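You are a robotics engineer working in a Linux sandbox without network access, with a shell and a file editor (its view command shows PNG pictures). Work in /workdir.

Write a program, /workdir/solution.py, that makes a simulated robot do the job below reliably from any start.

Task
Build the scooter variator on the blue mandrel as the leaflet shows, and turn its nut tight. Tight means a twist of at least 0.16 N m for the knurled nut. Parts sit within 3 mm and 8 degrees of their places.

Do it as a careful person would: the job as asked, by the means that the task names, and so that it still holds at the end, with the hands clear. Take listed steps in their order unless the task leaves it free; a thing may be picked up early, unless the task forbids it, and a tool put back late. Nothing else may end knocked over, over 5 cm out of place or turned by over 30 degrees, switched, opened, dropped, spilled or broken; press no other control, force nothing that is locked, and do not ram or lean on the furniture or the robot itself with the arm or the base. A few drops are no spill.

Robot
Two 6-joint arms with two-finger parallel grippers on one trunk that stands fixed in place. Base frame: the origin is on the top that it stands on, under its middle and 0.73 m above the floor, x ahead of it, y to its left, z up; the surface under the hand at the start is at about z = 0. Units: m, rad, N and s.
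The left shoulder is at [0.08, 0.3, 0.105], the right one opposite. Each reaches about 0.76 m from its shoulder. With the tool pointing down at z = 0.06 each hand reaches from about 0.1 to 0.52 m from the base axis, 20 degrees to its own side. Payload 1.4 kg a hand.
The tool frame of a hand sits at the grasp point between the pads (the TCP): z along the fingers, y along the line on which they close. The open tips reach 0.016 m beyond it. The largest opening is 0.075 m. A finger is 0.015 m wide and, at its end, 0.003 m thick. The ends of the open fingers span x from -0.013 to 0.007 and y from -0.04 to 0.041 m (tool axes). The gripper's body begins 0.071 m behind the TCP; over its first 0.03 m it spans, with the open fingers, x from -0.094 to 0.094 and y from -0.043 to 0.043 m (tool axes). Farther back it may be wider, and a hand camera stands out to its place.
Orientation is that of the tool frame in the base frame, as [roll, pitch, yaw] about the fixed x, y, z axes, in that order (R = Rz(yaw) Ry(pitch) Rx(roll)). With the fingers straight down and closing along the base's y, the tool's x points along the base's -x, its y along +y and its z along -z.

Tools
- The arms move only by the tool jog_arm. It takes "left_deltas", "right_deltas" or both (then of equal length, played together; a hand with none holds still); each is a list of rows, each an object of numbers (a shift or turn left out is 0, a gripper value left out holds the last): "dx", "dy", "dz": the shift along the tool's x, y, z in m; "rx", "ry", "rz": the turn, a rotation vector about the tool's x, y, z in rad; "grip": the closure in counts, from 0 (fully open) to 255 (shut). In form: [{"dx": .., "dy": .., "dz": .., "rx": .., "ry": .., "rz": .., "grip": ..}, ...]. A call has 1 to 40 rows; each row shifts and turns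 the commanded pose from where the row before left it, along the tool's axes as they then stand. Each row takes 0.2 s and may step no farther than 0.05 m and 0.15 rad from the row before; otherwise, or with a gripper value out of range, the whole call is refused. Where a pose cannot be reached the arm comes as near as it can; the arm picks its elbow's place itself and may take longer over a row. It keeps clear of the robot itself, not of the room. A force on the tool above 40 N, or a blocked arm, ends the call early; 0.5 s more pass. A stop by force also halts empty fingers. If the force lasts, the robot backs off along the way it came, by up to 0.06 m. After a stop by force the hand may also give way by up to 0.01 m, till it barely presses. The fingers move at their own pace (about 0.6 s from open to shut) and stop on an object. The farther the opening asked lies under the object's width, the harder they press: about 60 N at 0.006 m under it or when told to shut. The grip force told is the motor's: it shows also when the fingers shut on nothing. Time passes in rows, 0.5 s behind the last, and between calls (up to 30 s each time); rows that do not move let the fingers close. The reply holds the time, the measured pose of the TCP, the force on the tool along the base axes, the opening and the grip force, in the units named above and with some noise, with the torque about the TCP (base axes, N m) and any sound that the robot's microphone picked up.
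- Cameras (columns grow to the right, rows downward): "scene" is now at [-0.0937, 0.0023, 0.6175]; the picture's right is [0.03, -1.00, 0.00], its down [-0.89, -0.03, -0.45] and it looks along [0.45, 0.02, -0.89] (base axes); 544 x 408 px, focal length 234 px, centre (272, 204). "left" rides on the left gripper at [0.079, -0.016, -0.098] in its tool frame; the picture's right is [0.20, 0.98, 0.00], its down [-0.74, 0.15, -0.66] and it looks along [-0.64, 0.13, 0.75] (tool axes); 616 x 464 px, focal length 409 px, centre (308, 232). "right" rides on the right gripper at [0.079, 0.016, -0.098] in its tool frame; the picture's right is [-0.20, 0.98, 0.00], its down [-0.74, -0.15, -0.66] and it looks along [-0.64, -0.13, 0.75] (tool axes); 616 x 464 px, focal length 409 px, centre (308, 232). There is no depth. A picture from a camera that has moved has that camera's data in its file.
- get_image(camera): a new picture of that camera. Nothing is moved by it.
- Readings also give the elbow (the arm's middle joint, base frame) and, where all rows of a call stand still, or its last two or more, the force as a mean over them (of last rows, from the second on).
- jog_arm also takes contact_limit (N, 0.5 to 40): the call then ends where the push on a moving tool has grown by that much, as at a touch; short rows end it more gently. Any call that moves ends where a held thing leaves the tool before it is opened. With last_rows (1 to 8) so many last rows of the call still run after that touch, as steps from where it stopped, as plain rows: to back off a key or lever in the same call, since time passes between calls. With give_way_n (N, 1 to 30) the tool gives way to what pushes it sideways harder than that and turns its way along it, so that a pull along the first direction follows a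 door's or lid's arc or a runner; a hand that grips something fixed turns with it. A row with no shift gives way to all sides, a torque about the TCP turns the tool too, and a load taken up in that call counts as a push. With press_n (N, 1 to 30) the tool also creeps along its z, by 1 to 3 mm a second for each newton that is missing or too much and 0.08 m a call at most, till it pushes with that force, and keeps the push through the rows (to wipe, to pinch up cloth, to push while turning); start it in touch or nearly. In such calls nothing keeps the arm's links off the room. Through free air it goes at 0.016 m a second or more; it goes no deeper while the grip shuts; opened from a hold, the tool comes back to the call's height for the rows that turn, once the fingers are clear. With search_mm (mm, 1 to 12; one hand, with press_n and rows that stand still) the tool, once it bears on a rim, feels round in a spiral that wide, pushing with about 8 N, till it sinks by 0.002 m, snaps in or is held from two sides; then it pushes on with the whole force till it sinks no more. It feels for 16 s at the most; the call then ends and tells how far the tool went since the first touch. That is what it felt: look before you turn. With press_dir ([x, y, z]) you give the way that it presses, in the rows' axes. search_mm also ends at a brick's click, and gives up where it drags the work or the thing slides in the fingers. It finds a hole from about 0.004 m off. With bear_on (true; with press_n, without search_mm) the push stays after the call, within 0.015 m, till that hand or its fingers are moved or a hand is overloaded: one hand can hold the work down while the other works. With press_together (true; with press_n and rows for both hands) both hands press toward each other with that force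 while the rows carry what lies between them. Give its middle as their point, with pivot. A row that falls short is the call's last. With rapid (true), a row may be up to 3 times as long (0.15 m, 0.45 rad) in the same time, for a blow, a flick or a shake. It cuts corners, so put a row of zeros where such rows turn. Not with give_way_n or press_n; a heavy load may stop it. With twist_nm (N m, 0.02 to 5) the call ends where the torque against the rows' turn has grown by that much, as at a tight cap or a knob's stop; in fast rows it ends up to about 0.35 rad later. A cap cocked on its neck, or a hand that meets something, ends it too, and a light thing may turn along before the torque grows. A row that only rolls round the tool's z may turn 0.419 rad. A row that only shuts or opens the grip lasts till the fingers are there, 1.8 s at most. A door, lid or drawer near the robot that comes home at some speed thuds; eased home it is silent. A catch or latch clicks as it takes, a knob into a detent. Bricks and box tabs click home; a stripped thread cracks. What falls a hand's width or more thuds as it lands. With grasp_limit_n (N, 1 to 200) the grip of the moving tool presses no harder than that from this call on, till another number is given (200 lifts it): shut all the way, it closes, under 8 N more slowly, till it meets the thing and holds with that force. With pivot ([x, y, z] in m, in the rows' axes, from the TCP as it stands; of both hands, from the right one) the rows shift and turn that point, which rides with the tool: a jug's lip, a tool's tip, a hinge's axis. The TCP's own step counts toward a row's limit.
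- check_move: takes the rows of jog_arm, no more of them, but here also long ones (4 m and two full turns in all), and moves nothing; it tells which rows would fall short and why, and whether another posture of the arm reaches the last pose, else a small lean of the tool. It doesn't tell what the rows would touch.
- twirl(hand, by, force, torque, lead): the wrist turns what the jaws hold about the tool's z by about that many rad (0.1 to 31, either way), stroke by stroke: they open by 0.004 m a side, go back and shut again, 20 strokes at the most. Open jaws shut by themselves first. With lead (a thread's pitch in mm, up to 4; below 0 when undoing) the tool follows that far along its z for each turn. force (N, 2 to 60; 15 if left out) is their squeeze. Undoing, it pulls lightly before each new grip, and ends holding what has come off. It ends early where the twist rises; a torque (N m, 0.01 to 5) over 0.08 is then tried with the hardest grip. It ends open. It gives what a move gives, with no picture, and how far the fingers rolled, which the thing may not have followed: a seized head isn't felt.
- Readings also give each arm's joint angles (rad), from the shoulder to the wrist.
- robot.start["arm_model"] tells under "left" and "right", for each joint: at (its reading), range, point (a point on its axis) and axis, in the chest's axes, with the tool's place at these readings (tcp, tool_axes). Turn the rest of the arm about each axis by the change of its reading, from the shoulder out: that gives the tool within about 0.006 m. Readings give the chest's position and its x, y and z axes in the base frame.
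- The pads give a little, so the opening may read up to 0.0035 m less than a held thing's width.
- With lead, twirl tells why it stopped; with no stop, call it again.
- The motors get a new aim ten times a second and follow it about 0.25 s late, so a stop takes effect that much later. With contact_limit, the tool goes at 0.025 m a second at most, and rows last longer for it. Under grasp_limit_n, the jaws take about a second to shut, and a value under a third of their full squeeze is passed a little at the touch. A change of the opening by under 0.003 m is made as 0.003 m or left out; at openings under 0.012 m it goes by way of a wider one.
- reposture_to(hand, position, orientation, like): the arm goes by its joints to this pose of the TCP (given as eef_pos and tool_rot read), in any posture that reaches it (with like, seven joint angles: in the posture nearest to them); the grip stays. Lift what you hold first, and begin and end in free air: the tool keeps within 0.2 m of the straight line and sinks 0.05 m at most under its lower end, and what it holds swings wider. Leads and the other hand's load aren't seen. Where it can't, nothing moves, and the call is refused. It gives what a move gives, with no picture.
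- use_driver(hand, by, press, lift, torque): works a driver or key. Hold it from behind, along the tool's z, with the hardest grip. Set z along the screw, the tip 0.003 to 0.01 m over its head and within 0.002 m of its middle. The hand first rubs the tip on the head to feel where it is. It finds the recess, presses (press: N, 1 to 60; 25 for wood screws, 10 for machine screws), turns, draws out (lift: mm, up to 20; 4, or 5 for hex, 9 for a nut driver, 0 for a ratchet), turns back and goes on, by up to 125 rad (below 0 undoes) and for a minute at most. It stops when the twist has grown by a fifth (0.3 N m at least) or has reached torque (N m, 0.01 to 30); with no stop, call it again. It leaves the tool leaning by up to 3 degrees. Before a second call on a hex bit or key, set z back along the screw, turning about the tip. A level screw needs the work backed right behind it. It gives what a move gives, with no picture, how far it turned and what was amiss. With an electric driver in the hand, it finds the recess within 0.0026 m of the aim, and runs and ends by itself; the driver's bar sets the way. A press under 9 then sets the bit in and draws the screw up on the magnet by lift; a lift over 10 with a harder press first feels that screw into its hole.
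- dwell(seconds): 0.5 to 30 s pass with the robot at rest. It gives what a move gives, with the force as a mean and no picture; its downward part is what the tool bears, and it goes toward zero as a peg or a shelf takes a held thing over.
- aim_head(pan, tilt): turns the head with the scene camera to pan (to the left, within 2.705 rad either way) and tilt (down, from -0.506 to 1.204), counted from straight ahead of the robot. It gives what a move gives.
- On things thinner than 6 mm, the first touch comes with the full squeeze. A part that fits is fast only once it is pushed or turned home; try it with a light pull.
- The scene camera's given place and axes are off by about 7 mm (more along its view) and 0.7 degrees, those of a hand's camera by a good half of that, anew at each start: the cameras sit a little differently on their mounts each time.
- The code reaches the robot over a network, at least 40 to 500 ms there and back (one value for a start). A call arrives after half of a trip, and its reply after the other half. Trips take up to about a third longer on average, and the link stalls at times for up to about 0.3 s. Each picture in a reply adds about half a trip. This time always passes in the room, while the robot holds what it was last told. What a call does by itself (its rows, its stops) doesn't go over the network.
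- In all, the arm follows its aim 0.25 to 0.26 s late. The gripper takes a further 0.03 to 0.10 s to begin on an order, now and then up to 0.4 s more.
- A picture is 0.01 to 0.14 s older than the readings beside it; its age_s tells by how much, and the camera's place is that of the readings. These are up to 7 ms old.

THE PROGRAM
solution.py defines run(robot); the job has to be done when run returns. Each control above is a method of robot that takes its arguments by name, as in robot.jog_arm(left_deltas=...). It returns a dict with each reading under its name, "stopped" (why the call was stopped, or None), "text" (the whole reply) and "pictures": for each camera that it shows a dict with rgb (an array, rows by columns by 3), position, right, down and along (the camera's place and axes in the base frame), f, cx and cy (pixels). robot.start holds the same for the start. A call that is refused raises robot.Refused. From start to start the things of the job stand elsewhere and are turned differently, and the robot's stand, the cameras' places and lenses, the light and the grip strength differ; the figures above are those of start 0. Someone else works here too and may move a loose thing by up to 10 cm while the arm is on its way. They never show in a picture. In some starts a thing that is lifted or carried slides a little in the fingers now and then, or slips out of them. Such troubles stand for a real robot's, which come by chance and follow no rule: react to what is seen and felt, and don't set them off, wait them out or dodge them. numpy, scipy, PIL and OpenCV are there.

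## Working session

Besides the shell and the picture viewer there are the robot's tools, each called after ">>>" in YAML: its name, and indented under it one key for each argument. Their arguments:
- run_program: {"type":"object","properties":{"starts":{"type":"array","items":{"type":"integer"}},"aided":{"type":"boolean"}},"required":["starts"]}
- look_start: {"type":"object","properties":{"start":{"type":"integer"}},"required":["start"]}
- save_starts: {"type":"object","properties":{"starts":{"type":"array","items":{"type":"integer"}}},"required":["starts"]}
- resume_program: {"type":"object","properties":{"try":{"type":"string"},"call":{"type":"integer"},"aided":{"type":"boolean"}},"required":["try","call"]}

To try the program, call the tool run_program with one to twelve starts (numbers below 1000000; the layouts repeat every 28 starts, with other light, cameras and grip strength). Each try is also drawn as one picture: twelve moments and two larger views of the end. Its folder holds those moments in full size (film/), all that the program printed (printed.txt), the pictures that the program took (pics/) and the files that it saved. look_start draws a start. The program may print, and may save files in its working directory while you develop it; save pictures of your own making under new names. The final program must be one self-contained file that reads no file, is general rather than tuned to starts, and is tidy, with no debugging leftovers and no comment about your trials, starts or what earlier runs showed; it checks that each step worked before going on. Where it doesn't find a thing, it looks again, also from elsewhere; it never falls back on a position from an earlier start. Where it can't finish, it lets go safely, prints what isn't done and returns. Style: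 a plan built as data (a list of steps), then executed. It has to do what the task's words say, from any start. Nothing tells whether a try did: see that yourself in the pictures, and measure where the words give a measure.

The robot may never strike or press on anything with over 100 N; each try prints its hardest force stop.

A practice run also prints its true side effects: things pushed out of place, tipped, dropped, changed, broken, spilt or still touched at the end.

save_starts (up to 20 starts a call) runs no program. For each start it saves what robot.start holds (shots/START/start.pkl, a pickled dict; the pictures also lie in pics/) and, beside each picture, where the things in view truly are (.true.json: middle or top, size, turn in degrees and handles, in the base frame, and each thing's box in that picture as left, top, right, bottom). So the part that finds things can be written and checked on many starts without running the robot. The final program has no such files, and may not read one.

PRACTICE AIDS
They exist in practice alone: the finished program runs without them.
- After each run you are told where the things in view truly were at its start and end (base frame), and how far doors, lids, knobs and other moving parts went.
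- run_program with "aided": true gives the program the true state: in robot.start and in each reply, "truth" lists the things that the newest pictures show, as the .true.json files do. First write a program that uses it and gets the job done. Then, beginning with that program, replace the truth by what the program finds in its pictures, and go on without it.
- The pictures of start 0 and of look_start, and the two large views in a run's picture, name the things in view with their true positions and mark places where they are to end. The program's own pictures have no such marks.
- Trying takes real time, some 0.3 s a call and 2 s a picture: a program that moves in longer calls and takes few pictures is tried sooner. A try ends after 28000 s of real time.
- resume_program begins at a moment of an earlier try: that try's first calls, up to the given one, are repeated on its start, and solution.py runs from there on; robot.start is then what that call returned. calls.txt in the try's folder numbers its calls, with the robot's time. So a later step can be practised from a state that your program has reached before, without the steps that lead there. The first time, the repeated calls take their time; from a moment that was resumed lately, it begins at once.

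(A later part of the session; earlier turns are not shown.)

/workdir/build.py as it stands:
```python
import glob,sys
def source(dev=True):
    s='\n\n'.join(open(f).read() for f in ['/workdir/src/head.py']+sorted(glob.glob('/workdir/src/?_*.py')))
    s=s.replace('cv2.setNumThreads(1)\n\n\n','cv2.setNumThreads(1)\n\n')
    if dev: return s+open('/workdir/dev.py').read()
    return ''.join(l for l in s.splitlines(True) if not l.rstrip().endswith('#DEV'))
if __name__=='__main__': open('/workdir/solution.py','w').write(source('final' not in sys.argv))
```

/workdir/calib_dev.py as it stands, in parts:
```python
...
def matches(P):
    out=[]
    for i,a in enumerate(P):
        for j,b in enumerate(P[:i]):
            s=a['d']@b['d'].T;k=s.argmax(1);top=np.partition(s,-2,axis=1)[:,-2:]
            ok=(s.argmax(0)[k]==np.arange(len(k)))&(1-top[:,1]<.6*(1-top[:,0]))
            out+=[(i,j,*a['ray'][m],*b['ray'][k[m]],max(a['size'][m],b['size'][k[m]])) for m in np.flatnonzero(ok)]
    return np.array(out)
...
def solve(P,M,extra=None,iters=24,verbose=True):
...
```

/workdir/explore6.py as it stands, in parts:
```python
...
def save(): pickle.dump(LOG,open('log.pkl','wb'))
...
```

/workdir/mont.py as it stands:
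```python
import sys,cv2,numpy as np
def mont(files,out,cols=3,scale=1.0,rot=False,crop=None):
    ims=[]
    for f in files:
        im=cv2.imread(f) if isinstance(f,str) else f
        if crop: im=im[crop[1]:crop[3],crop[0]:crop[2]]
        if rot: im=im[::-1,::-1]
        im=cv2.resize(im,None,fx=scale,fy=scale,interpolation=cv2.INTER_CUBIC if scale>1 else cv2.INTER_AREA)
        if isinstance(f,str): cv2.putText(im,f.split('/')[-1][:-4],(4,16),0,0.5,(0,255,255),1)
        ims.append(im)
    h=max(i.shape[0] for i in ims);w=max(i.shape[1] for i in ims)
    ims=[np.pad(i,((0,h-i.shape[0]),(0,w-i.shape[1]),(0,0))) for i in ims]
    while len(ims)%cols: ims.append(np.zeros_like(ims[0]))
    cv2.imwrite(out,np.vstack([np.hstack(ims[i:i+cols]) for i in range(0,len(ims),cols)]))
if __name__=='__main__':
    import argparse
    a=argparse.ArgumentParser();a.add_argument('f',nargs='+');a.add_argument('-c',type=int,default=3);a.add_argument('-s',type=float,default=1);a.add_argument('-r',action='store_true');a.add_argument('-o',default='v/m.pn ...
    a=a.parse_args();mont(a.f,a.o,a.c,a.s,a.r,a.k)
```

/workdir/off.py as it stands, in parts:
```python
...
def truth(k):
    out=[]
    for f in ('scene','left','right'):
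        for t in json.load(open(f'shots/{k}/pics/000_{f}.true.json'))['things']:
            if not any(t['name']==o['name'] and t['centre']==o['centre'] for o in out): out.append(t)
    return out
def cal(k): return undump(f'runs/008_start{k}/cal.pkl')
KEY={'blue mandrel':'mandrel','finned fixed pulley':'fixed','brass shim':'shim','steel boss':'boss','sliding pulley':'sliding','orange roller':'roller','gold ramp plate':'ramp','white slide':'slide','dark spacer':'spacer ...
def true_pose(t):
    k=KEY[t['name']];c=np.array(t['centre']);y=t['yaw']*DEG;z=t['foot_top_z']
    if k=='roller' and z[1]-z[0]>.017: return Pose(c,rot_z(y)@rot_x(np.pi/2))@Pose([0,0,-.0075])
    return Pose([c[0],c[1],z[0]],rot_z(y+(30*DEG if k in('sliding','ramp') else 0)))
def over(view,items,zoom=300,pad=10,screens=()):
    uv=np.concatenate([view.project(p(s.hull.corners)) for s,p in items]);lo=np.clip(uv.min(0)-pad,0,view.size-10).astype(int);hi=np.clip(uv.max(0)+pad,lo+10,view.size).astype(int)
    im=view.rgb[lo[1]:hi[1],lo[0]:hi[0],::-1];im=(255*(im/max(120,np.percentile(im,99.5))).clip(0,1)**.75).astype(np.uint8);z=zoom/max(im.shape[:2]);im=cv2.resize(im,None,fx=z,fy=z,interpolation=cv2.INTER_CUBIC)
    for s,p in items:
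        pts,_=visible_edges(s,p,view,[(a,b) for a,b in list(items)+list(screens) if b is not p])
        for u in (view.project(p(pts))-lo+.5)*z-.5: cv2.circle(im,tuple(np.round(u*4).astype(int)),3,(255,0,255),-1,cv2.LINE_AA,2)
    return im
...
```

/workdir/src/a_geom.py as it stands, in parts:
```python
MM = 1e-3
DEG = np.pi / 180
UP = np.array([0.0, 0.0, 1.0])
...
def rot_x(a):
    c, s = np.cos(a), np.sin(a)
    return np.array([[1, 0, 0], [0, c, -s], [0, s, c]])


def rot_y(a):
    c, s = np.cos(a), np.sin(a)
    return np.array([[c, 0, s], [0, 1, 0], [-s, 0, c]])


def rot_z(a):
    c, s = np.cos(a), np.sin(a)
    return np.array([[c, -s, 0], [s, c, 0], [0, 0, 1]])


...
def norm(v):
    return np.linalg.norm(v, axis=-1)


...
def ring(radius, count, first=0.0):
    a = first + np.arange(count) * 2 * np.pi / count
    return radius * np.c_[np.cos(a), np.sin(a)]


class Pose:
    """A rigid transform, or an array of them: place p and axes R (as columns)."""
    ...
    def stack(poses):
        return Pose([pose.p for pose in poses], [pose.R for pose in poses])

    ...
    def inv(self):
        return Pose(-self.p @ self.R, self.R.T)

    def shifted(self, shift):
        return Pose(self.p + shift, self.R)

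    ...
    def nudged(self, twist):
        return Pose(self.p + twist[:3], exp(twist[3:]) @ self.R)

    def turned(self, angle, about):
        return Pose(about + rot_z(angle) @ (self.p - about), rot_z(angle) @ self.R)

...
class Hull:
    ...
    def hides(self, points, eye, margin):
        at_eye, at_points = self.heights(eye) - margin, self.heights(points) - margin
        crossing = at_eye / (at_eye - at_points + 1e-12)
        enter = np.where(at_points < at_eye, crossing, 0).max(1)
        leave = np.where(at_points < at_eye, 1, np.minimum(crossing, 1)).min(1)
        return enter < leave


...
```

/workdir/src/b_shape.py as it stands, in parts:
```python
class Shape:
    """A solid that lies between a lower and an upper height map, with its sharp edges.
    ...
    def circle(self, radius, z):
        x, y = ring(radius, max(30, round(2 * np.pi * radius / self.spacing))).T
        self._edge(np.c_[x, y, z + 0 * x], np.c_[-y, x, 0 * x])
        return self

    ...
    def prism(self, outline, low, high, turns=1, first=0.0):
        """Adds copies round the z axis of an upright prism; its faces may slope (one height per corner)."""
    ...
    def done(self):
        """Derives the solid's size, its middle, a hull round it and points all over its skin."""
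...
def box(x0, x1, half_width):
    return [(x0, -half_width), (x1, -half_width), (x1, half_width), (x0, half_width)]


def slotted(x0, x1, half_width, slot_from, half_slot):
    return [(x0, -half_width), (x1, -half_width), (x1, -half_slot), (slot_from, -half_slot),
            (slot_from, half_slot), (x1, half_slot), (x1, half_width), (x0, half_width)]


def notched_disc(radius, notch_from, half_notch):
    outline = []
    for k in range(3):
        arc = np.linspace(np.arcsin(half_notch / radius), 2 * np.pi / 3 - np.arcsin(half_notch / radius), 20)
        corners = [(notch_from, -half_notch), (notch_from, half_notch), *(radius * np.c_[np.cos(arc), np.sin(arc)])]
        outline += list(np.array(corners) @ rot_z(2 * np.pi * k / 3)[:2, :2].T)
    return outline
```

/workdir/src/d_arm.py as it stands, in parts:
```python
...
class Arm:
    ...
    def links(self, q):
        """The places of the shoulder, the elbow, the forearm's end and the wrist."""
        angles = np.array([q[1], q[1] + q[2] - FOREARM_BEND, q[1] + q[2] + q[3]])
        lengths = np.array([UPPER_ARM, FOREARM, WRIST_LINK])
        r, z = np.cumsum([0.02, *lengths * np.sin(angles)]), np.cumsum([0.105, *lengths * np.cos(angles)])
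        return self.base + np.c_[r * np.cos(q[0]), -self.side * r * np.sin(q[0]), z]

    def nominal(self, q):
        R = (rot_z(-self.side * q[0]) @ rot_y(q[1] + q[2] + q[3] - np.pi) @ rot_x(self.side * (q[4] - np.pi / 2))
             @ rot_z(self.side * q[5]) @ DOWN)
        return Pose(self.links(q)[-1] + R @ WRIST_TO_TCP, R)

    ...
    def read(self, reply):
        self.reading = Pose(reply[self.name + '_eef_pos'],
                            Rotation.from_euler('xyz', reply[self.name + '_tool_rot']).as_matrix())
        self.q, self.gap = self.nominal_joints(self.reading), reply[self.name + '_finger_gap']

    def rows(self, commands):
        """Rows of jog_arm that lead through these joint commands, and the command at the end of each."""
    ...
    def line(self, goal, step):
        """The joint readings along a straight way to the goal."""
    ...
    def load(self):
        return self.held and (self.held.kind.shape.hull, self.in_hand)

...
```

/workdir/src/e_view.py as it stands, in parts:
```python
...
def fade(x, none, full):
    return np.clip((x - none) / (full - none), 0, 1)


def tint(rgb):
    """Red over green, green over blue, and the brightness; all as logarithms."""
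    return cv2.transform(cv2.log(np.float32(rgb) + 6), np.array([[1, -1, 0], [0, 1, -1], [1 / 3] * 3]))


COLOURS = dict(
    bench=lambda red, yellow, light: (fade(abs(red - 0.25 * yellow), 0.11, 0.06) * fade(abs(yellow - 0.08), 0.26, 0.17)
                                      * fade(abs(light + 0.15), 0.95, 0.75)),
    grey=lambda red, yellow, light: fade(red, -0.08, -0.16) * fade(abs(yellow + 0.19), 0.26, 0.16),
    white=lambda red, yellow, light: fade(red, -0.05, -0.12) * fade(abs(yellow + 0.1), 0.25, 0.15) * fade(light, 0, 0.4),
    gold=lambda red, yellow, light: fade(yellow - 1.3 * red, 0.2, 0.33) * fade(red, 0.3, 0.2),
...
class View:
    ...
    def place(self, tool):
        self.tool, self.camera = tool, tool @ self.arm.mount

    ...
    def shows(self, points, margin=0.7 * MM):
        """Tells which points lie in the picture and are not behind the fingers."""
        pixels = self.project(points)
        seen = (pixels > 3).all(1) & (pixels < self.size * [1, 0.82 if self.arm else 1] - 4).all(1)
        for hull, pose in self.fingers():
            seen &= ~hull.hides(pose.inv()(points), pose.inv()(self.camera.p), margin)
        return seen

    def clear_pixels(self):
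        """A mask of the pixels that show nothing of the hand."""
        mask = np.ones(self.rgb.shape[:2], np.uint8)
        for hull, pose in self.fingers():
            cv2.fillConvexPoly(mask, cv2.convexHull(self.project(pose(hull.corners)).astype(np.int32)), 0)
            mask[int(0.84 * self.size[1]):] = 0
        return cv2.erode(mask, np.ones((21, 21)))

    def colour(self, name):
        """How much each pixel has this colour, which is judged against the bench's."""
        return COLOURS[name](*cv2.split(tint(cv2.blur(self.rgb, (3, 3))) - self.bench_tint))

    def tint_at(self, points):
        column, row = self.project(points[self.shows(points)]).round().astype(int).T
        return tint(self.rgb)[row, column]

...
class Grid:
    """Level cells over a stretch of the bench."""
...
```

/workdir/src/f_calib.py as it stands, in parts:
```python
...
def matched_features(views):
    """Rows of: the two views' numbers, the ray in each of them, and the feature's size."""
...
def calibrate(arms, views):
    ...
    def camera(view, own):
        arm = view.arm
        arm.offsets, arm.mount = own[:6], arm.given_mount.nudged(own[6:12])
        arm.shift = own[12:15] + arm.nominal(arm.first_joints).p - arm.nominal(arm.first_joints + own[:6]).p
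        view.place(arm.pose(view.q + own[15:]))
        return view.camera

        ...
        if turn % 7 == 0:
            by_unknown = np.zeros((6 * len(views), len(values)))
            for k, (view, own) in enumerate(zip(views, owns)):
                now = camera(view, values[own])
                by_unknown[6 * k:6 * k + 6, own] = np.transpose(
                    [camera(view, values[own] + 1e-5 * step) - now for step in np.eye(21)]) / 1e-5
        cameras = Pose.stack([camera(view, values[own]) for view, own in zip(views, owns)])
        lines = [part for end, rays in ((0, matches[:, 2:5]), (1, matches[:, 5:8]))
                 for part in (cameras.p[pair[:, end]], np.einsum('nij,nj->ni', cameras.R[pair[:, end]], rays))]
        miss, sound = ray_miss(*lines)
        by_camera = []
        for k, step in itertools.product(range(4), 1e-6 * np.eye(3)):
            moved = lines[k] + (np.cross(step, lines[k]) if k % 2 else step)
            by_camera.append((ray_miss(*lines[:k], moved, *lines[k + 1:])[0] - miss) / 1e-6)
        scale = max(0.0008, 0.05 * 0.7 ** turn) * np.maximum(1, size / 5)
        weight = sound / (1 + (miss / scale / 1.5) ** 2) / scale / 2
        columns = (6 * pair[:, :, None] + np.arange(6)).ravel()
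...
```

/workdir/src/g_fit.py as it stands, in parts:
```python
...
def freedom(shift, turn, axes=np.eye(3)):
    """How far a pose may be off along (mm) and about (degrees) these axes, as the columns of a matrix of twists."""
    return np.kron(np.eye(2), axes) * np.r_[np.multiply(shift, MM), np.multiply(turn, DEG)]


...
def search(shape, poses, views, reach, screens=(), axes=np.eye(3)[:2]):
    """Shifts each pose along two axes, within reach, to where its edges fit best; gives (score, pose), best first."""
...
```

```bash
cd /workdir; cat > src/c_kinds.py <<'E'
# ---------------------------------------------------------------- the parts

SIDEWAYS, OVERTURNED = rot_x(90 * DEG), rot_x(180 * DEG)
Grip = namedtuple('Grip', 'tool width cost')


def grips(width, centre, closing, approach, pitches, depths, cost=0.0):
    """Grips across a width (mm) at a centre. They pitch about the closing line; the tips reach a depth past the centre."""
    axes = np.c_[np.cross(closing, approach), closing, approach]
    return [Grip(Pose(np.multiply(centre, MM), axes @ rot_y(-pitch * DEG)) @ Pose([0, 0, (depth - 15.5) * MM]),
                 width * MM, cost + 0.004 * abs(pitch - pitches[0]) + 0.06 * abs(depth - depths[0]))
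            for pitch in pitches for depth in depths]


def from_above(width, height, depths, closing=(0, 1, 0), cost=0.0):
    return grips(width, (0, 0, height), closing, -UP, (20, 10, 0, 30, 40, 50, -10, -20, -30, -40), depths, cost)


class Kind:
    """A sort of part.

    It looks the same when it is turned by its period about z, and also overturned if it is reversible.
    It is mostly found in one of its usual attitudes, but may fall into a rare one.
    """

    def __init__(self, name, shape, colour, grips=(), period=0, reversible=False, usual=(np.eye(3),), rare=(),
                 heights=(0,)):
        self.name, self.shape, self.colour, self.grips, self.period = name, shape.done(), colour, grips, period * DEG
        self.usual, self.rare, self.heights = usual, rare, np.multiply(heights, MM)
        self.likenesses = Pose.stack([self.centred(rot_z(angle * DEG) @ flip).shifted(shape.middle)
                                      for angle in np.arange(0, 360, period or 10)
                                      for flip in (np.eye(3), OVERTURNED)[:1 + reversible]])

    def centred(self, R):
        return Pose(-R @ self.shape.middle, R)

    def resting(self, R, xy=(0, 0), height=0.0):
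        """The pose in which it lies with these axes on a level support."""
        pose = self.centred(R)
        return pose.shifted([*xy, height - pose(self.shape.points)[:, 2].min()])

    def stances(self, attitudes, xy, heights):
        step = min(15 * DEG, 3 * MM / self.shape.radius)
        return [self.resting(rot_z(yaw) @ R, xy, height) for R in attitudes for height in heights for yaw in
                np.arange(0, self.period + 1e-6 if abs(R[2, 2]) > 0.5 else 2 * np.pi if self.period else np.pi, step)]


def tube(bore, radius, height, chamfer):
    return Shape(int(radius) + 2).turned((bore, 0, height), (radius - chamfer, 0, height),
                                         (radius, chamfer, height - chamfer))


MANDREL = Kind('mandrel', Shape(57).turned(
    (0, 0, 130), (5.9, 0, 130), (5.9, 0, 109.5), (7, 0, 109.5), (7, 0, 43), (15, 0, 43), (15, 0, 25), (53, 0, 25),
    (55, 0, 23)), 'blue')
FIXED_PULLEY = Kind(
    'fixed pulley', Shape(56).turned((7.3, 9, 21), (12, 9, 21), (54, 9.3, 11.7)).prism(box(22, 53, 1), 0, 9.3, 16), 'grey',
    period=22.5, heights=(25,))
SHIM = Kind('shim', tube(7.4, 12, 4, 0.1), 'gold', from_above(24, 2, (4, 2.5, 1)), reversible=True, heights=(15, 0))
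BOSS = Kind('boss', tube(7.2, 12, 34, 0.8), 'grey', from_above(24, 23, (8,)), reversible=True, rare=(SIDEWAYS,))
SLIDING_PULLEY = Kind(
    'sliding pulley', Shape(56).turned((12.2, 0, 32), (16, 0.8, 32), (17, 1, 31), (17, 1, 12.5), (43, 6.6, 12.5),
                                       (43, 6.6, 30.7), (45.5, 7.2, 30.7), (45.5, 7.2, 12.3), (54, 9, 12.3))
    .prism([(16.2, 0), (40.6, -14.1), (43, 0), (40.6, 14.1)], 12.5, 22, 6)
    .prism(box(32, 42.5, 8.1), 12.5, np.array([12.6, 24, 24, 12.6]), 6, 30 * DEG)
    .prism(box(36, 44, 1.75), 12.5, 47, 3), 'grey', period=120)
ROLLER = Kind('roller', Shape(12).turned((4, 0, 15), (10, 0, 15)), 'orange', reversible=True,
              usual=(SIDEWAYS, np.eye(3)), heights=(0, 8))
RAMP_PLATE = Kind('ramp plate', Shape(43).turned((7.1, 5, 18), (13, 5, 18)).prism(notched_disc(41.4, 29.5, 6.8), 5, 7.5)
                  .circle(13, 7.5).circle(13, 0), 'gold', period=120)
SLIDE = Kind('slide', Shape(13).prism(slotted(-6, 6, 9.25, -0.5, 2.1), 8, 17).prism(slotted(-6, 6, 5.8, -0.5, 2.1), 0, 8),
             'white', period=360, rare=(OVERTURNED, rot_y(90 * DEG), rot_y(-90 * DEG), SIDEWAYS, SIDEWAYS.T))
SPACER = Kind('spacer', tube(7.5, 13, 10, 0.3), 'grey', from_above(26, 5.5, (4, 2)), reversible=True, rare=(SIDEWAYS,))
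NUT = Kind('nut', tube(6, 16, 14, 0.8), 'grey', from_above(32, 8, (5, 3)), reversible=True, rare=(SIDEWAYS,))

PULLEY_REST = Kind('pulley rest', Shape(33).turned((0, 0, 44), (7, 0, 44), (7, 0, 25), (19, 0, 25), (19, 0, 8), (32, 0, 8)),
                   'bench')
SHIM_REST = Kind('shim rest', Shape(30).prism(box(-22, 22, 18), 0, 3).prism(box(-4.5, 4.5, 18), 3, 15), 'bench', period=180)

KIT = {MANDREL: 1, SLIDING_PULLEY: 1, FIXED_PULLEY: 1, RAMP_PLATE: 1, ROLLER: 6, SHIM: 1, NUT: 1, SPACER: 1, BOSS: 1,
       SLIDE: 3}


class Part:
    def __init__(self, kind, pose):
        self.kind, self.pose, self.fitted = kind, pose, False

    @property
    def middle(self):
        return self.pose(self.kind.shape.middle)
E
sed -i 's/\.circle(13, 7.5)\.circle(13, 0)/.circle(13, 7.5)/' src/c_kinds.py
python - <<'E'
s=open('/workdir/src/c_kinds.py').read()
s=s.replace("Shape(43).turned((7.1, 5, 18), (13, 5, 18))","Shape(43).turned((7.1, 0, 18), (13, 0, 18))")
open('/workdir/src/c_kinds.py','w').write(s)
E
cat > src/h_bench.py <<'E'
# ---------------------------------------------------------------- the bench

def column(foot, top, radius):
    return np.array([[x + centre[0], y + centre[1], centre[2]]
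                     for centre in np.linspace(foot, top, int(norm(np.subtract(top, foot)) / 0.012) + 2)
                     for x, y in ring(radius, int(radius / 0.002))])


ROBOT_BODY = np.r_[column((0.007, 0, 0.004), (0.007, 0, 0.012), 0.056), column((0.007, 0, 0), (-0.16, 0, 0.6), 0.032),
                   column((0.06, 0.3, 0), (0.06, 0.3, 0.14), 0.05), column((0.06, -0.3, 0), (0.06, -0.3, 0.14), 0.05)]
LYING = freedom((8, 8, 1), (0, 0, 15))


def disc_mean(image, radius):
    kernel = cv2.getStructuringElement(cv2.MORPH_ELLIPSE, (2 * round(radius) + 1,) * 2)
    return cv2.filter2D(image, -1, np.float32(kernel / kernel.sum()))


def colour_spots(kind, views, grid):
    """Places on the grid where a patch of the kind's size has its colour; as (strength, xy), strongest first."""
    shape, height = kind.shape, kind.heights[0] + min(0.8 * kind.shape.height, 25 * MM)
    colour, seen = np.zeros(grid.shape, np.float32), np.full(grid.shape, 0.02, np.float32)
    for view in views:
        weight = (1 + ((grid.xy - view.camera.p[:2]) ** 2).sum(-1) / (view.camera.p[2] - height) ** 2) ** -3
        clear = np.float32(view.clear_pixels())
        colour += weight * view.from_above(clear * view.colour(kind.colour), grid, height)
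        seen += weight * view.from_above(clear, grid, height)
    radius = shape.radius / grid.cell
    inner, outer = disc_mean(colour / seen, radius), disc_mean(colour / seen, 1.2 * radius + 2)
    strength = inner - 0.8 * (outer - inner * (radius / (1.2 * radius + 2)) ** 2) / (1 - (radius / (1.2 * radius + 2)) ** 2)
    peaks = (strength > 0.1) & (strength == ndimage.maximum_filter(strength, int(1.2 * radius)))
    return sorted(zip(strength[peaks], grid.xy[peaks]), key=lambda spot: -spot[0])


def best_views(views, shape, pose, count):
    """The steepest and nearest of the views that show the shape."""
    worth = [view.shows(pose(shape.hull.corners)).mean() ** 2 * (view.camera.p - pose.p)[2]
             / norm(view.camera.p - pose.p) ** 2 for view in views]
    return [views[k] for k in np.argsort(worth)[::-1][:count] if worth[k] > 0.3 * max(worth)]


def colour_share(kind, pose, views):
    """How much of what is seen of the part's upper half has the kind's colour."""
    skin = kind.shape.skin[::len(kind.shape.skin) // 300 + 1]
    skin = skin[pose(skin)[:, 2] > pose.p[2] + 0.4 * min(kind.shape.height, 25 * MM) * pose.R[2, 2]]
    tints = [view.tint_at(pose(skin[~kind.shape.hides(skin, pose.inv()(view.camera.p))])) - view.bench_tint
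             for view in views]
    return COLOURS[kind.colour](*np.concatenate(tints).T).sum() / (sum(map(len, tints)) + 5)


class Bench:
    """What is known of the bench: the parts and their rests, and points on whatever else stands there."""

    def __init__(self):
        self.parts, self.clutter = [], ROBOT_BODY

    def all(self, kind, fitted=None):
        return [part for part in self.parts if part.kind is kind and fitted in (None, part.fitted)]

    def screens(self, *without):
        return [(part.kind.shape, part.pose) for part in self.parts if part not in without]

    def obstacles(self, *without):
        return np.concatenate([self.clutter] + [pose(shape.skin) for shape, pose in self.screens(*without)])

    def examine(self, kind, xy, views, attitudes, reach, ignored=None):
        """Fits a part of this kind near the place; the score tells how well its edges and its colour agree."""
        stances = kind.stances(attitudes, xy, kind.heights)
        views, screens = best_views(views, kind.shape, stances[0], 5), self.screens(ignored)
        if not views:
            return Fit(stances[0], 0.0, 0)
        rough = search(kind.shape, stances, views[:3], reach, screens)
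        fits = [fit(kind.shape, pose, views, LYING, screens) for _, pose in rough[:3]]
        best = max(fits, key=lambda found: found.score)
        return best._replace(score=best.score * fade(colour_share(kind, best.pose, views), -0.1, 0.35))

    def is_vacant(self, kind, pose, ignored=None):
        return all(norm((pose(kind.shape.middle) - part.middle)[:2]) > 0.7 * (kind.shape.radius + part.kind.shape.radius)
                   for part in self.parts if part is not ignored and part.kind in KIT)

    def find(self, kind, views, grid, count, ignored=None):
        """The best fits of the kind on the grid, apart from the parts that are known."""
        spots = [xy for _, xy in colour_spots(kind, views, grid)
                 if self.is_vacant(kind, kind.resting(kind.usual[0], xy), ignored)]
        reach = 5 * MM + kind.shape.radius / 8
        fits = [self.examine(kind, xy, views, kind.usual, reach, ignored) for xy in spots[:count + 5]]
        return sorted(fits, key=lambda found: -found.score)
E
cat >> off.py <<'E'
KIND={'mandrel':MANDREL,'fixed':FIXED_PULLEY,'shim':SHIM,'boss':BOSS,'sliding':SLIDING_PULLEY,'roller':ROLLER,'ramp':RAMP_PLATE,'slide':SLIDE,'spacer':SPACER,'nut':NUT}
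SHAPES={k:v.shape for k,v in KIND.items()}
def cal2(k):
    arms,views=cal(k);m=truth(k)[0]['centre'];m=[t for t in truth(k) if 'mandrel' in t['name']][0]['centre']
    x,y=np.mgrid[.1:.42:.005,-.25:.25:.005].reshape(2,-1);G=np.c_[x,y+m[1],0*x]
    for who in (*arms,None):
        vs=[v for v in views if v.arm is who]
        if not vs: continue
        b=np.median(np.concatenate([v.tint_at(G) for v in vs]),0)
        for v in vs: v.bench_tint=b
    return arms,views,np.array(m)
E
cat > t6.py <<'E'
exec(open('off.py').read())
for k in map(int,sys.argv[1:]):
    arms,views,m=cal2(k);t0=time.time();B=Bench();T=truth(k);grid=Grid((-.05,m[1]-.45),(.72,.85),.002);out=[]
    for kind,n in KIT.items():
        fs=B.find(kind,views[:-1],grid,n);line=[]
        for f in fs:
            c=f.pose(kind.shape.middle);t=min(T,key=lambda t:norm(c[:2]-t['centre'][:2]));d=norm(c[:2]-t['centre'][:2])
            tag=('' if KIND.get(KEY.get(t['name'])) is kind else '!'+t['name'].split()[-1]) if d<.015 else '?'
            line.append(f'{f.score*100:.0f}{tag}')
        got=0
        for f in fs:
            if got<n and B.is_vacant(kind,f.pose): B.parts.append(Part(kind,f.pose));got+=1
        out.append(kind.name[:6]+' '+','.join(line[:n+2]))
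    print(k,round(time.time()-t0),' | '.join(out),flush=True)
E
python t6.py 0 2 5 8 9 11 > a.txt 2>&1 & python t6.py 13 15 17 22 23 27 > b.txt 2>&1; wait; cat a.txt b.txt
```

```text
0 22 mandre 64,6? | slidin 39,15?,10? | fixed  70,22?,21? | ramp p 77,14?,13? | roller 58,52,46,46,44,42,32?,21? | shim 55,21?,20? | nut 65?,19?,15? | spacer 74,21?,17!slide | boss 37,22?,12!slide | slide 53,50,28?,23?,21?
2 18 mandre 72,5? | slidin 63,20?,9? | fixed  79,44?,15? | ramp p 78,11?,10? | roller 47,46,44,43,43,36,28?,21? | shim 66?,22?,20? | nut 67,16?,16!spacer | spacer 76,16?,16? | boss 59?,19?,19? | slide 49,39?,31?,31?,30?
5 21 mandre 62,4? | slidin 52,13?,10? | fixed  76,17?,16? | ramp p 79,15?,12? | roller 50,49,47,47,43,41,10?,10? | shim 70,19?,19? | nut 64?,19!spacer,16? | spacer 73,20!slide,15? | boss 65,13!slide,12? | slide 52,45,28?,26?,26?
8 21 mandre 65,5? | slidin 50,13?,13? | fixed  69,22?,20? | ramp p 75,11?,10? | roller 55,51,50,49,45,41,29?,22? | shim 20?,20?,18? | nut 66?,13?,13? | spacer 45,16!slide,16? | boss 15?,12!slide,11? | slide 52,50,26?,26?,24?
9 19 mandre 66,4? | slidin 62,15?,11? | fixed  77,24?,14!cylinder | ramp p 76,12?,10? | roller 50,49,47,47,45,41,20?,16? | shim 55?,21?,20? | nut 60,14?,12? | spacer 75,16?,15? | boss 65,12?,11? | slide 52,47?,26?,25?,25?
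11 18 mandre 65?,6?,4? | slidin 57,13?,8? | fixed  68?,15?,14? | ramp p 71,16?,15? | roller 49,47,45?,43?,41,38,28,22? | shim 70,18?,16? | nut 62?,15?,13!spacer | spacer 70,17?,17? | boss 61,15?,12? | slide 51,49?,36?,28?,28?
13 23 mandre 67,8? | slidin 55,19?,11? | fixed  74,40?,14? | ramp p 78,12?,12? | roller 51,50,49,45,45,40,24?,15? | shim 53,21?,18? | nut 51?,15?,13? | spacer 75,17!slide,15? | boss 18?,12?,12? | slide 54,48,28?,27?,25?
15 18 mandre 62,5? | slidin 59,13?,11? | fixed  72,29?,16? | ramp p 77,13?,11? | roller 53,50,50,47,41,40,13? | shim 63,18?,18? | nut 63?,20!spacer,15? | spacer 70,19!slide,17!slide | boss 11?,10!slide,9? | slide 50,48,46,29?,28?
17 18 mandre 67 | slidin 42,16?,11? | fixed  73,41?,15? | ramp p 78,16?,8? | roller 52,51,50,49,47,43,11? | shim 20?,18?,15? | nut 66?,14?,12? | spacer 54,16!slide,16!slide | boss 64,20?,17? | slide 54,50,28?,28?,25?
22 22 mandre 59,5? | slidin 50,14?,8? | fixed  68,27?,15? | ramp p 75,14?,9? | roller 48,46,46,44,40,39,18?,16? | shim 62,20?,18? | nut 62?,18!spacer,16? | spacer 73,47!boss,19!slide | boss 62,13?,11? | slide 44,43,42,26?,26?
23 20 mandre 68,8? | slidin 59,14?,8!cylinder | fixed  74,22?,17!cylinder | ramp p 78,15?,13? | roller 55,53,51?,49,45,43?,7?,4? | shim 71?,23?,18? | nut 62,19!spacer,17? | spacer 75,16!slide,16? | boss 61,18?,11!slide | slide 54,49,49,30?,25?
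27 21 mandre 63,5? | slidin 63,16?,12? | fixed  79,28?,16!cylinder | ramp p 78,13?,10? | roller 50,47?,46?,45,44,43,17?,14? | shim 42,21?,19? | nut 68,16?,16!spacer | spacer 76,18!slide,15? | boss 63,11!slide,10? | slide 51,29?,29?,27?,17?
```

```bash
cd /workdir; cat > t7.py <<'E'
exec(open('off.py').read())
ims=[]
for k,n in ((8,'shim'),(8,'boss'),(13,'boss'),(15,'boss'),(17,'shim'),(0,'slide'),(5,'slide'),(27,'slide')):
    arms,views,m=cal2(k);grid=Grid((-.05,m[1]-.45),(.72,.85),.002);kind=KIND[n];sp=colour_spots(kind,views[:-1],grid);row=[]
    for t in truth(k):
        if KEY.get(t['name'])==n:
            d=[norm(xy-t['centre'][:2]) for s,xy in sp];i=int(np.argmin(d));print(k,n,'rank',i,'of',len(sp),'d',round(d[i]*1e3),'str',round(sp[i][0],2),t['centre'],round(Bench().examine(kind,np.array(t['centre'][:2]),views[:-1],kind.usual,.007).score,2))
            if i>5 or d[i]>.008 or n!='slide':
                P=true_pose(t);row+=[over(v,[(kind.shape,P.shifted([0,0,0]))],180,25) for v in best_views(views[:-1],kind.shape,P,4)]
    ims+=(row+[np.zeros((5,5,3),np.uint8)]*4)[:4]
mont(ims,'v/m.png',8)
E
python t7.py
```

```text
8 shim rank 12 of 44 d 3 str 0.39 [0.1, 0.088, 0.017] 0.54
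8 boss rank 7 of 308 d 2 str 0.47 [0.165, 0.114, 0.017] 0.54
13 boss rank 38 of 249 d 2 str 0.38 [0.102, 0.129, 0.017] 0.33
15 boss rank 12 of 263 d 3 str 0.45 [0.257, 0.126, 0.017] 0.6
17 shim rank 9 of 35 d 2 str 0.42 [0.24, 0.216, 0.017] 0.5
0 slide rank 6 of 198 d 1 str 0.46 [0.361, 0.0, 0.009] 0.5
0 slide rank 10 of 198 d 4 str 0.45 [0.116, -0.116, 0.009] 0.46
0 slide rank 3 of 198 d 1 str 0.5 [0.448, 0.03, 0.009] 0.53
5 slide rank 14 of 166 d 3 str 0.39 [0.085, -0.057, 0.009] 0.35
5 slide rank 1 of 166 d 2 str 0.51 [0.49, -0.171, 0.009] 0.52
5 slide rank 0 of 166 d 1 str 0.59 [0.518, -0.24, 0.009] 0.45
27 slide rank 9 of 165 d 1 str 0.44 [0.181, -0.014, 0.009] 0.43
27 slide rank 8 of 165 d 4 str 0.45 [0.061, -0.135, 0.009] 0.41
27 slide rank 5 of 165 d 2 str 0.47 [0.474, -0.13, 0.009] 0.51
```

```bash
cd /workdir; python - <<'E'
s=open('/workdir/src/h_bench.py').read()
a=s.index('def disc_mean');b=s.index('def best_views')
s=s[:a]+'''def ring_mean(image, inner, outer):
    distance = norm(np.dstack(np.indices((2 * int(outer) + 1,) * 2)) - int(outer))
    kernel = np.float32((distance >= inner) & (distance <= outer))
    return cv2.filter2D(image, -1, kernel / kernel.sum())


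def colour_spots(kind, views, grid):
    """Places where a patch of the kind's size and colour has bare bench round it, the plainest first."""
    height = kind.heights[0] + min(0.8 * kind.shape.height, 25 * MM)
    sums = np.zeros((3, *grid.shape), np.float32)
    for view in views:
        weight = (1 + ((grid.xy - view.camera.p[:2]) ** 2).sum(-1) / (view.camera.p[2] - height) ** 2) ** -3
        clear = np.float32(view.clear_pixels())
        for total, image in zip(sums, (*view.colours(kind.colour, 'bench'), 1)):
            total += weight * view.from_above(clear * image, grid, height)
    (colour, bare), radius = sums[:2] / (sums[2] + 0.02), kind.shape.radius / grid.cell
    around = 1.2 * radius + 2, 1.2 * radius + 7
    strength = (ring_mean(colour, 0, radius) - 0.5 * ring_mean(colour, *around)) * ring_mean(bare, *around)
    peaks = (strength > 0.06) & (strength == ndimage.maximum_filter(strength, int(1.2 * radius)))
    return grid.xy[peaks][np.argsort(-strength[peaks])]


'''+s[b:]
s=s.replace("for _, xy in colour_spots","for xy in colour_spots")
open('/workdir/src/h_bench.py','w').write(s)
s=open('/workdir/src/e_view.py').read()
s=s.replace('''    def colour(self, name):
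        """How much each pixel has this colour, which is judged against the bench's."""
        return COLOURS[name](*cv2.split(tint(cv2.blur(self.rgb, (3, 3))) - self.bench_tint))''','''    def colours(self, *names):
        """How much each pixel has these colours, which are judged against the bench's."""
        channels = [channel - bench for channel, bench in zip(cv2.split(tint(cv2.blur(self.rgb, (3, 3)))), self.bench_tint)]
        return [COLOURS[name](*channels) for name in names]''')
open('/workdir/src/e_view.py','w').write(s)
s=open('/workdir/t6.py').read()
s=s.replace("','.join(line[:n+2])","','.join(line[:n+1])")
open('/workdir/t6.py','w').write(s)
E
python t6.py 0 2 5 8 9 11 > a.txt 2>&1 & python t6.py 13 15 17 22 23 27 > b.txt 2>&1; wait; cat a.txt b.txt
```

```text
0 23 mandre 64,4? | slidin 39,14? | fixed  70,25? | ramp p 77,13? | roller 58,52,46,46,44,42,32? | shim 55,21? | nut 65?,18!spacer | spacer 74,17!slide | boss 47,15? | slide 53,50,38,30?
2 18 mandre 72,4? | slidin 63,15? | fixed  79,15? | ramp p 78,13? | roller 47,46,44,43,43,36,28? | shim 66?,19? | nut 67,16? | spacer 76,16? | boss 59?,17? | slide 49,35?,34,31?
5 19 mandre 62,5? | slidin 52,13? | fixed  76,17? | ramp p 79,11? | roller 50,49,47,47,43,41,10? | shim 70,19? | nut 64?,19!spacer | spacer 73,30!boss | boss 65,19? | slide 52,45,36,28?
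8 18 mandre 65,4? | slidin 50,15? | fixed  69,22? | ramp p 75,10? | roller 55,51,50,49,44,41,28? | shim 41,20? | nut 66?,14!spacer | spacer 45,16!slide | boss 56,13!slide | slide 52,50,34,27?
9 19 mandre 66,4? | slidin 15?,9? | fixed  77,14!cylinder | ramp p 76,12? | roller 50,49,48,47,45,41,20? | shim 55?,21? | nut 60,17!spacer | spacer 75,36!boss | boss 65,12? | slide 52,48,47?,26?
11 15 mandre 65?,5? | slidin 57,11? | fixed  68?,16? | ramp p 71,11? | roller 49,47,45?,43?,40,38,22? | shim 70,17? | nut 62?,14!spacer | spacer 70,20!boss | boss 61,17? | slide 51,49?,36?,28?
13 24 mandre 67 | slidin 56,18? | fixed  74,45? | ramp p 78,13? | roller 51,50,49,45,45,40,24? | shim 53,21? | nut 51?,21!spacer | spacer 75,17!slide | boss 33,11!slide | slide 54,48,30?,28?
15 18 mandre 63 | slidin 58,14? | fixed  72,29? | ramp p 77,12? | roller 53,50,50,47,41,40,20? | shim 63,18? | nut 63?,20!spacer | spacer 70,19!slide | boss 60,10!slide | slide 50,48,46,43?
17 17 mandre 67 | slidin 42,15? | fixed  73,40? | ramp p 78,12? | roller 52,51,50,49,47,43,12? | shim 50,19? | nut 66?,16!boss | spacer 54,28!boss | boss 64,12!slide | slide 54,50,37,28?
22 18 mandre 59,5? | slidin 50,15? | fixed  77,18? | ramp p 75,13? | roller 48,46,46,44,40,39,23? | shim 62,20? | nut 61?,17!spacer | spacer 73,47!boss | boss 62,13? | slide 44,43,42,38?
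23 19 mandre 67,8? | slidin 59,15? | fixed  74,27? | ramp p 78,12? | roller 55,53,51?,49,45,44? | shim 71?,23? | nut 62,19!spacer | spacer 75,17!boss | boss 61,13? | slide 54,49,49,30?
27 18 mandre 63,5? | slidin 64,17? | fixed  79,28? | ramp p 78,12? | roller 50,47?,46?,45,44,43,17? | shim 42,19? | nut 68,16!spacer | spacer 76,18!slide | boss 63,20? | slide 51,42,41,29?
```

```bash
cd /workdir; cat > t7.py <<'E'
exec(open('off.py').read())
ims=[]
for k,n in ((9,'sliding'),(13,'slide'),(13,'boss'),(2,'slide')):
    arms,views,m=cal2(k);grid=Grid((-.05,m[1]-.45),(.72,.85),.002);kind=KIND[n];sp=colour_spots(kind,views[:-1],grid);row=[]
    for t in truth(k):
        if KEY.get(t['name'])==n:
            d=[norm(xy-t['centre'][:2]) for xy in sp];i=int(np.argmin(d));f=Bench().examine(kind,np.array(t['centre'][:2]),views[:-1],kind.usual,.007);print(k,n,'rank',i,'of',len(sp),'d',round(d[i]*1e3),t['centre'],round(f.score,2))
            if f.score<.4 or n!='slide':
                P=f.pose;row+=[over(v,[(kind.shape,P)],220,25) for v in best_views(views[:-1],kind.shape,P,4)]
    ims+=(row+[np.zeros((5,5,3),np.uint8)]*4)[:4]
for k,n,j in ((15,'slide',3),(22,'slide',3),(0,'roller',6),(2,'roller',6)):
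    arms,views,m=cal2(k);grid=Grid((-.05,m[1]-.45),(.72,.85),.002);kind=KIND[n];f=Bench().find(kind,views[:-1],grid,KIT[kind])[j];print(f.pose.p*1e3,f.score,f.count)
    ims+=([over(v,[(kind.shape,f.pose)],220,25) for v in best_views(views[:-1],kind.shape,f.pose,2)]+[np.zeros((5,5,3),np.uint8)])[:2]
mont(ims,'v/m.png',8)
E
sed -i '/^def best_views/,+2d' off.py; python t7.py
```

```text
9 sliding rank 8 of 20 d 18 [0.208, 0.426, 0.024] 0.6
13 slide rank 3 of 48 d 6 [0.127, -0.092, 0.009] 0.26
13 slide rank 2 of 48 d 1 [0.362, -0.058, 0.009] 0.54
13 slide rank 1 of 48 d 1 [0.405, -0.084, 0.009] 0.47
13 boss rank 5 of 76 d 3 [0.102, 0.129, 0.017] 0.33
2 slide rank 3 of 60 d 1 [0.172, 0.168, 0.009] 0.47
2 slide rank 1 of 60 d 2 [0.378, 0.143, 0.009] 0.5
[536.8 -56.4  -0.7] 0.2862232326315568 1086
[ 528.  -124.5   -0.5] 0.26348354375725935 1110
[ 194.2 -400.7   17.6] 0.32233371645207487 338
[ 203.3 -108.6   17.5] 0.28310230609874754 498
```

View /workdir/v/m.png

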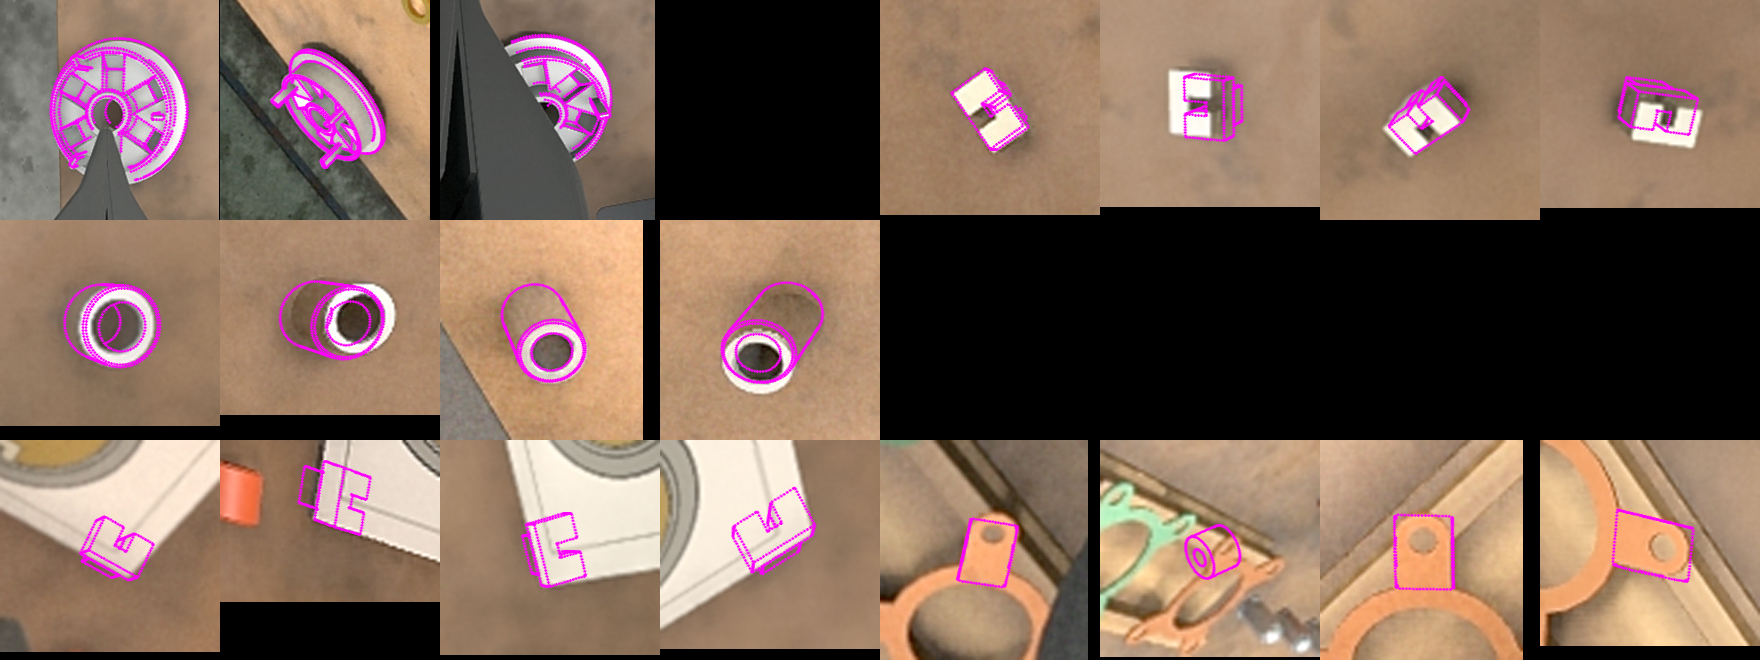

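```bash
cd /workdir; cat > t8.py <<'E'
exec(open('off.py').read())
import os
def lever(arm,q):
    L=arm.links(q);T=arm.nominal(q);com=T([-.04,0,-.11]);h=rot_z(-arm.side*q[0])[:,0]
    ax5=rot_z(-arm.side*q[0])@rot_y(q[1]+q[2]+q[3]-np.pi)[:,0]*arm.side
    g=lambda a,p:np.cross(com-p,-UP)@a
    return np.array([0,(com-L[0])@h+.7*(L[1]-L[0])@h-.4,(com-L[1])@h-.25,(com-L[2])@h,g(ax5,L[3]),g(-T.R[:,2]*arm.side,L[3])])
def meet(oa,ra,ob,rb):
    normal,between=np.cross(ra,rb),ob-oa;spread=norm(normal)+1e-9
    fa,fb=((np.cross(between,r)*normal).sum(1)/spread**2 for r in (rb,ra))
    sound=(np.minimum(fa,fb)>.08)&(np.maximum(fa,fb)<1.3)&(spread>.08);far=np.hypot(fa,fb)+1e-9
    z=(oa[:,2]+fa*ra[:,2]+ob[:,2]+fb*rb[:,2])/2
    return np.c_[(between*normal).sum(1)/spread/far,z*spread/far],sound,z
def calib(arms,views,matches,plane,sag,back=1,extra=0):
    pair,size=matches[:,:2].astype(int),matches[:,8];N=15+6+6
    spread=np.r_[np.tile([4,6,6,60,40,40,4,4,4,7,7,7,2,2,2,*(np.array([0,40,40,60,60,60])*sag+1e-3),*([extra+1e-3]*6)],len(arms)),np.tile([3,2,2,3,3,4],len(views))*back]*1e-3
    values=np.zeros(len(spread));owns=[np.r_[N*arms.index(v.arm)+np.arange(N),N*len(arms)+6*k+np.arange(6)] for k,v in enumerate(views)]
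    for v in views: v.lever=lever(v.arm,v.q)
    def camera(view,own,own_back=1):
        arm=view.arm;arm.offsets,arm.mount=own[:6],arm.given_mount.nudged(own[6:12])
        arm.shift=own[12:15]+arm.nominal(arm.first_joints).p-arm.nominal(arm.first_joints+own[:6]).p
        view.place(arm.pose(view.q+own[N:]*own_back+own[15:21]*view.lever+own[21:27]*(view.q-arm.first_joints)));return view.camera
    for turn in range(24):
        if turn%7==0:
            B=np.zeros((6*len(views),len(values)))
            for k,(view,own) in enumerate(zip(views,owns)):
                now=camera(view,values[own]);B[6*k:6*k+6,own]=np.transpose([camera(view,values[own]+1e-5*st)-now for st in np.eye(N+6)])/1e-5
        cams=Pose.stack([camera(v,values[o]) for v,o in zip(views,owns)])
        lines=[p for end,rays in ((0,matches[:,2:5]),(1,matches[:,5:8])) for p in (cams.p[pair[:,end]],np.einsum('nij,nj->ni',cams.R[pair[:,end]],rays))]
        miss,sound,z=meet(*lines);by=[]
        for k,st in itertools.product(range(4),1e-6*np.eye(3)):
            mv=lines[k]+(np.cross(st,lines[k]) if k%2 else st);by.append((meet(*lines[:k],mv,*lines[k+1:])[0]-miss)/1e-6)
        scale=(max(.0008,.05*.7**turn)*np.maximum(1,size/5))[:,None]*[1,1]
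        w=sound[:,None]/(1+(miss/scale/1.5)**2)/scale/2;w[:,1]*=plane*(turn>3)/(1+(miss[:,0]/scale[:,0]/1.5)**2)
        cols=np.repeat((6*pair[:,:,None]+np.arange(6)).reshape(-1,12),2,0).ravel();by=np.transpose(by,(1,2,0))*w[...,None]
        S=coo_matrix((by.ravel(),(np.repeat(np.arange(2*len(miss)),12),cols)),(2*len(miss),6*len(views))).tocsr()
        values-=np.linalg.solve(B.T@(S.T@S).toarray()@B+np.diag(spread**-2),B.T@(S.T@(miss*w).ravel())+values/spread**2)
    d=[]
    for v,o in zip(views,owns):
        X=v.camera([0,-.08,.3]);c0=camera(v,values[o],0);c1=camera(v,values[o]);d.append(norm(c0([0,-.08,.3])-c1([0,-.08,.3])))
    return values[:N],(sound[:,None]&(abs(miss)<2*scale)).cumprod(1).sum(0),np.sqrt(np.mean(np.square(d)))*1e3
def scatter(k,views):
    T=[t for t in truth(k) if t['name'] in KEY and KEY[t['name']] in('spacer','nut','ramp','boss','slide','shim','fixed')];res=[];rows=[]
    for t in T:
        s=SHAPES[KEY[t['name']]];P=true_pose(t);ps=[]
        for v in best_views(views,s,P,6):
            if v.shows(P(s.points)).mean()<.9: continue
            f=fit(s,search(s,[P],[v],.012)[0][1],[v],freedom((10,10,0),(0,0,5)))
            if f.score>.42: ps.append(f.pose.p[:2])
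        if len(ps)>1: res+=list(norm(ps-np.median(ps,0)));rows.append([*P.p[:2],*(np.median(ps,0)-P.p[:2])])
    return np.percentile(res,[50,90])*1e3
for k in map(int,sys.argv[1:]):
    arms,views=cal(k);views=views[:-1]
    fn=f'runs/008_start{k}/m.npy'
    if not os.path.exists(fn): np.save(fn,matched_features(views))
    M=np.load(fn);out=[]
    for a in ((0,0),(.7,0),(.7,1),(.7,1,1,10)):
        val,n,d=calib(arms,views,M,*a);out.append(f'{n} b{d:.1f} {scatter(k,views)}')
        if a==(.7,1): sv=val[15:21]*1e3
    print(k,*out,'sag',sv.round(),'gain',(val[21:]*1e3).round(),flush=True)
E
python t8.py 0 2 5 8 9 11 > a.txt 2>&1 & python t8.py 13 15 17 22 23 27 > b.txt 2>&1; wait; cat a.txt b.txt
```

```text
0 [4836  141] b1.6 [1.5 3.8] [4831  454] b1.8 [0.9 2.7] [4845  512] b1.5 [1.4 3.8] [4849  525] b1.3 [1.6 4.3] sag [  0.   9.  11.  64. 122.   5.] gain [ -1.  -2.  -2.  -7. -11.  -0.]
2 [2627  184] b1.3 [0.8 2. ] [2619  298] b1.3 [1.6 2.8] [2622  323] b1.2 [2. 4.] [2641  327] b1.2 [2.  4.4] sag [ 0. 10. 10. 53. 98.  4.] gain [ -1.   1.   1.  -7. -11.  -1.]
5 [5501  462] b1.6 [1.  2.6] [5476  720] b1.7 [0.5 1.3] [5468  733] b1.6 [0.5 1.3] [5486  710] b1.4 [0.5 2. ] sag [ 0.  4.  7. 22. 54.  1.] gain [-1. -6. -4. -6. -5. -0.]
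8 [3749  173] b1.3 [1.7 4.4] [3734  263] b1.3 [0.7 1.7] [3744  254] b1.2 [0.8 1.6] [3755  270] b1.1 [1.  3.2] sag [ 0.  8.  5. 29. 84.  6.] gain [ 1. -3. -2. -5. -9. -1.]
9 [4904  481] b1.5 [0.7 2.1] [4907  669] b1.7 [0.4 1.2] [4904  686] b1.4 [0.6 2.7] [4890  681] b1.1 [1.  3.3] sag [  0.  17.  28.  30. 109.   3.] gain [  2.  -1.  -2.  -8. -11.  -1.]
11 [1771  273] b1.2 [0.8 2.2] [1765  327] b1.2 [1. 3.] [1789  387] b1.1 [1. 6.] [1787  388] b1.0 [0.8 6.1] sag [ 0.  7. 19. 66. 80.  1.] gain [ 2.  1.  5. -4. -8. -0.]
13 [3726  225] b1.3 [0.9 3.1] [3746  457] b1.5 [0.7 2.4] [3752  482] b1.3 [0.9 2.8] [3761  474] b1.2 [0.9 3.1] sag [ 0. 10. 22. 43. 85.  2.] gain [ 3. -3. -1. -8. -9. -1.]
15 [4631  355] b1.5 [0.5 2. ] [4623  473] b1.6 [0.6 2. ] [4610  491] b1.3 [1.2 4.2] [4601  506] b1.2 [1.9 5.4] sag [ 0. 10. 26.  5. 67.  2.] gain [ 1. -2.  1. -6. -7. -0.]
17 [4600  447] b1.6 [0.3 2.6] [4585  671] b1.7 [0.6 1.9] [4597  663] b1.5 [0.8 2.7] [4600  693] b1.2 [1.6 4.5] sag [ 0.  8. 12. 38. 67. -0.] gain [ 4. -5.  1. -5. -9. -0.]
22 [5166  403] b1.6 [0.8 2.7] [5166  848] b1.8 [0.3 1.3] [5179  854] b1.5 [0.3 1.6] [5182  811] b1.2 [0.7 2.3] sag [ 0. 15. 14. 31. 84.  4.] gain [-2. -3. -1. -5. -8. -0.]
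23 [4810  397] b1.5 [0.4 1.5] [4814  760] b1.6 [1.8 6. ] [4798  851] b1.5 [2.3 8.6] [4796  874] b1.4 [2.2 8.6] sag [  0.  14.  41.  35. 109.   4.] gain [  2.  -3.   1.  -3. -10.  -2.]
27 [5754  232] b1.4 [0.9 2.6] [5743  336] b1.6 [0.7 2.5] [5718  497] b1.4 [2.2 5.6] [5699  493] b1.2 [2.2 5.4] sag [  0.  11.  37.  36. 103.   3.] gain [ 0. -8. -2. -5. -9. -0.]
```

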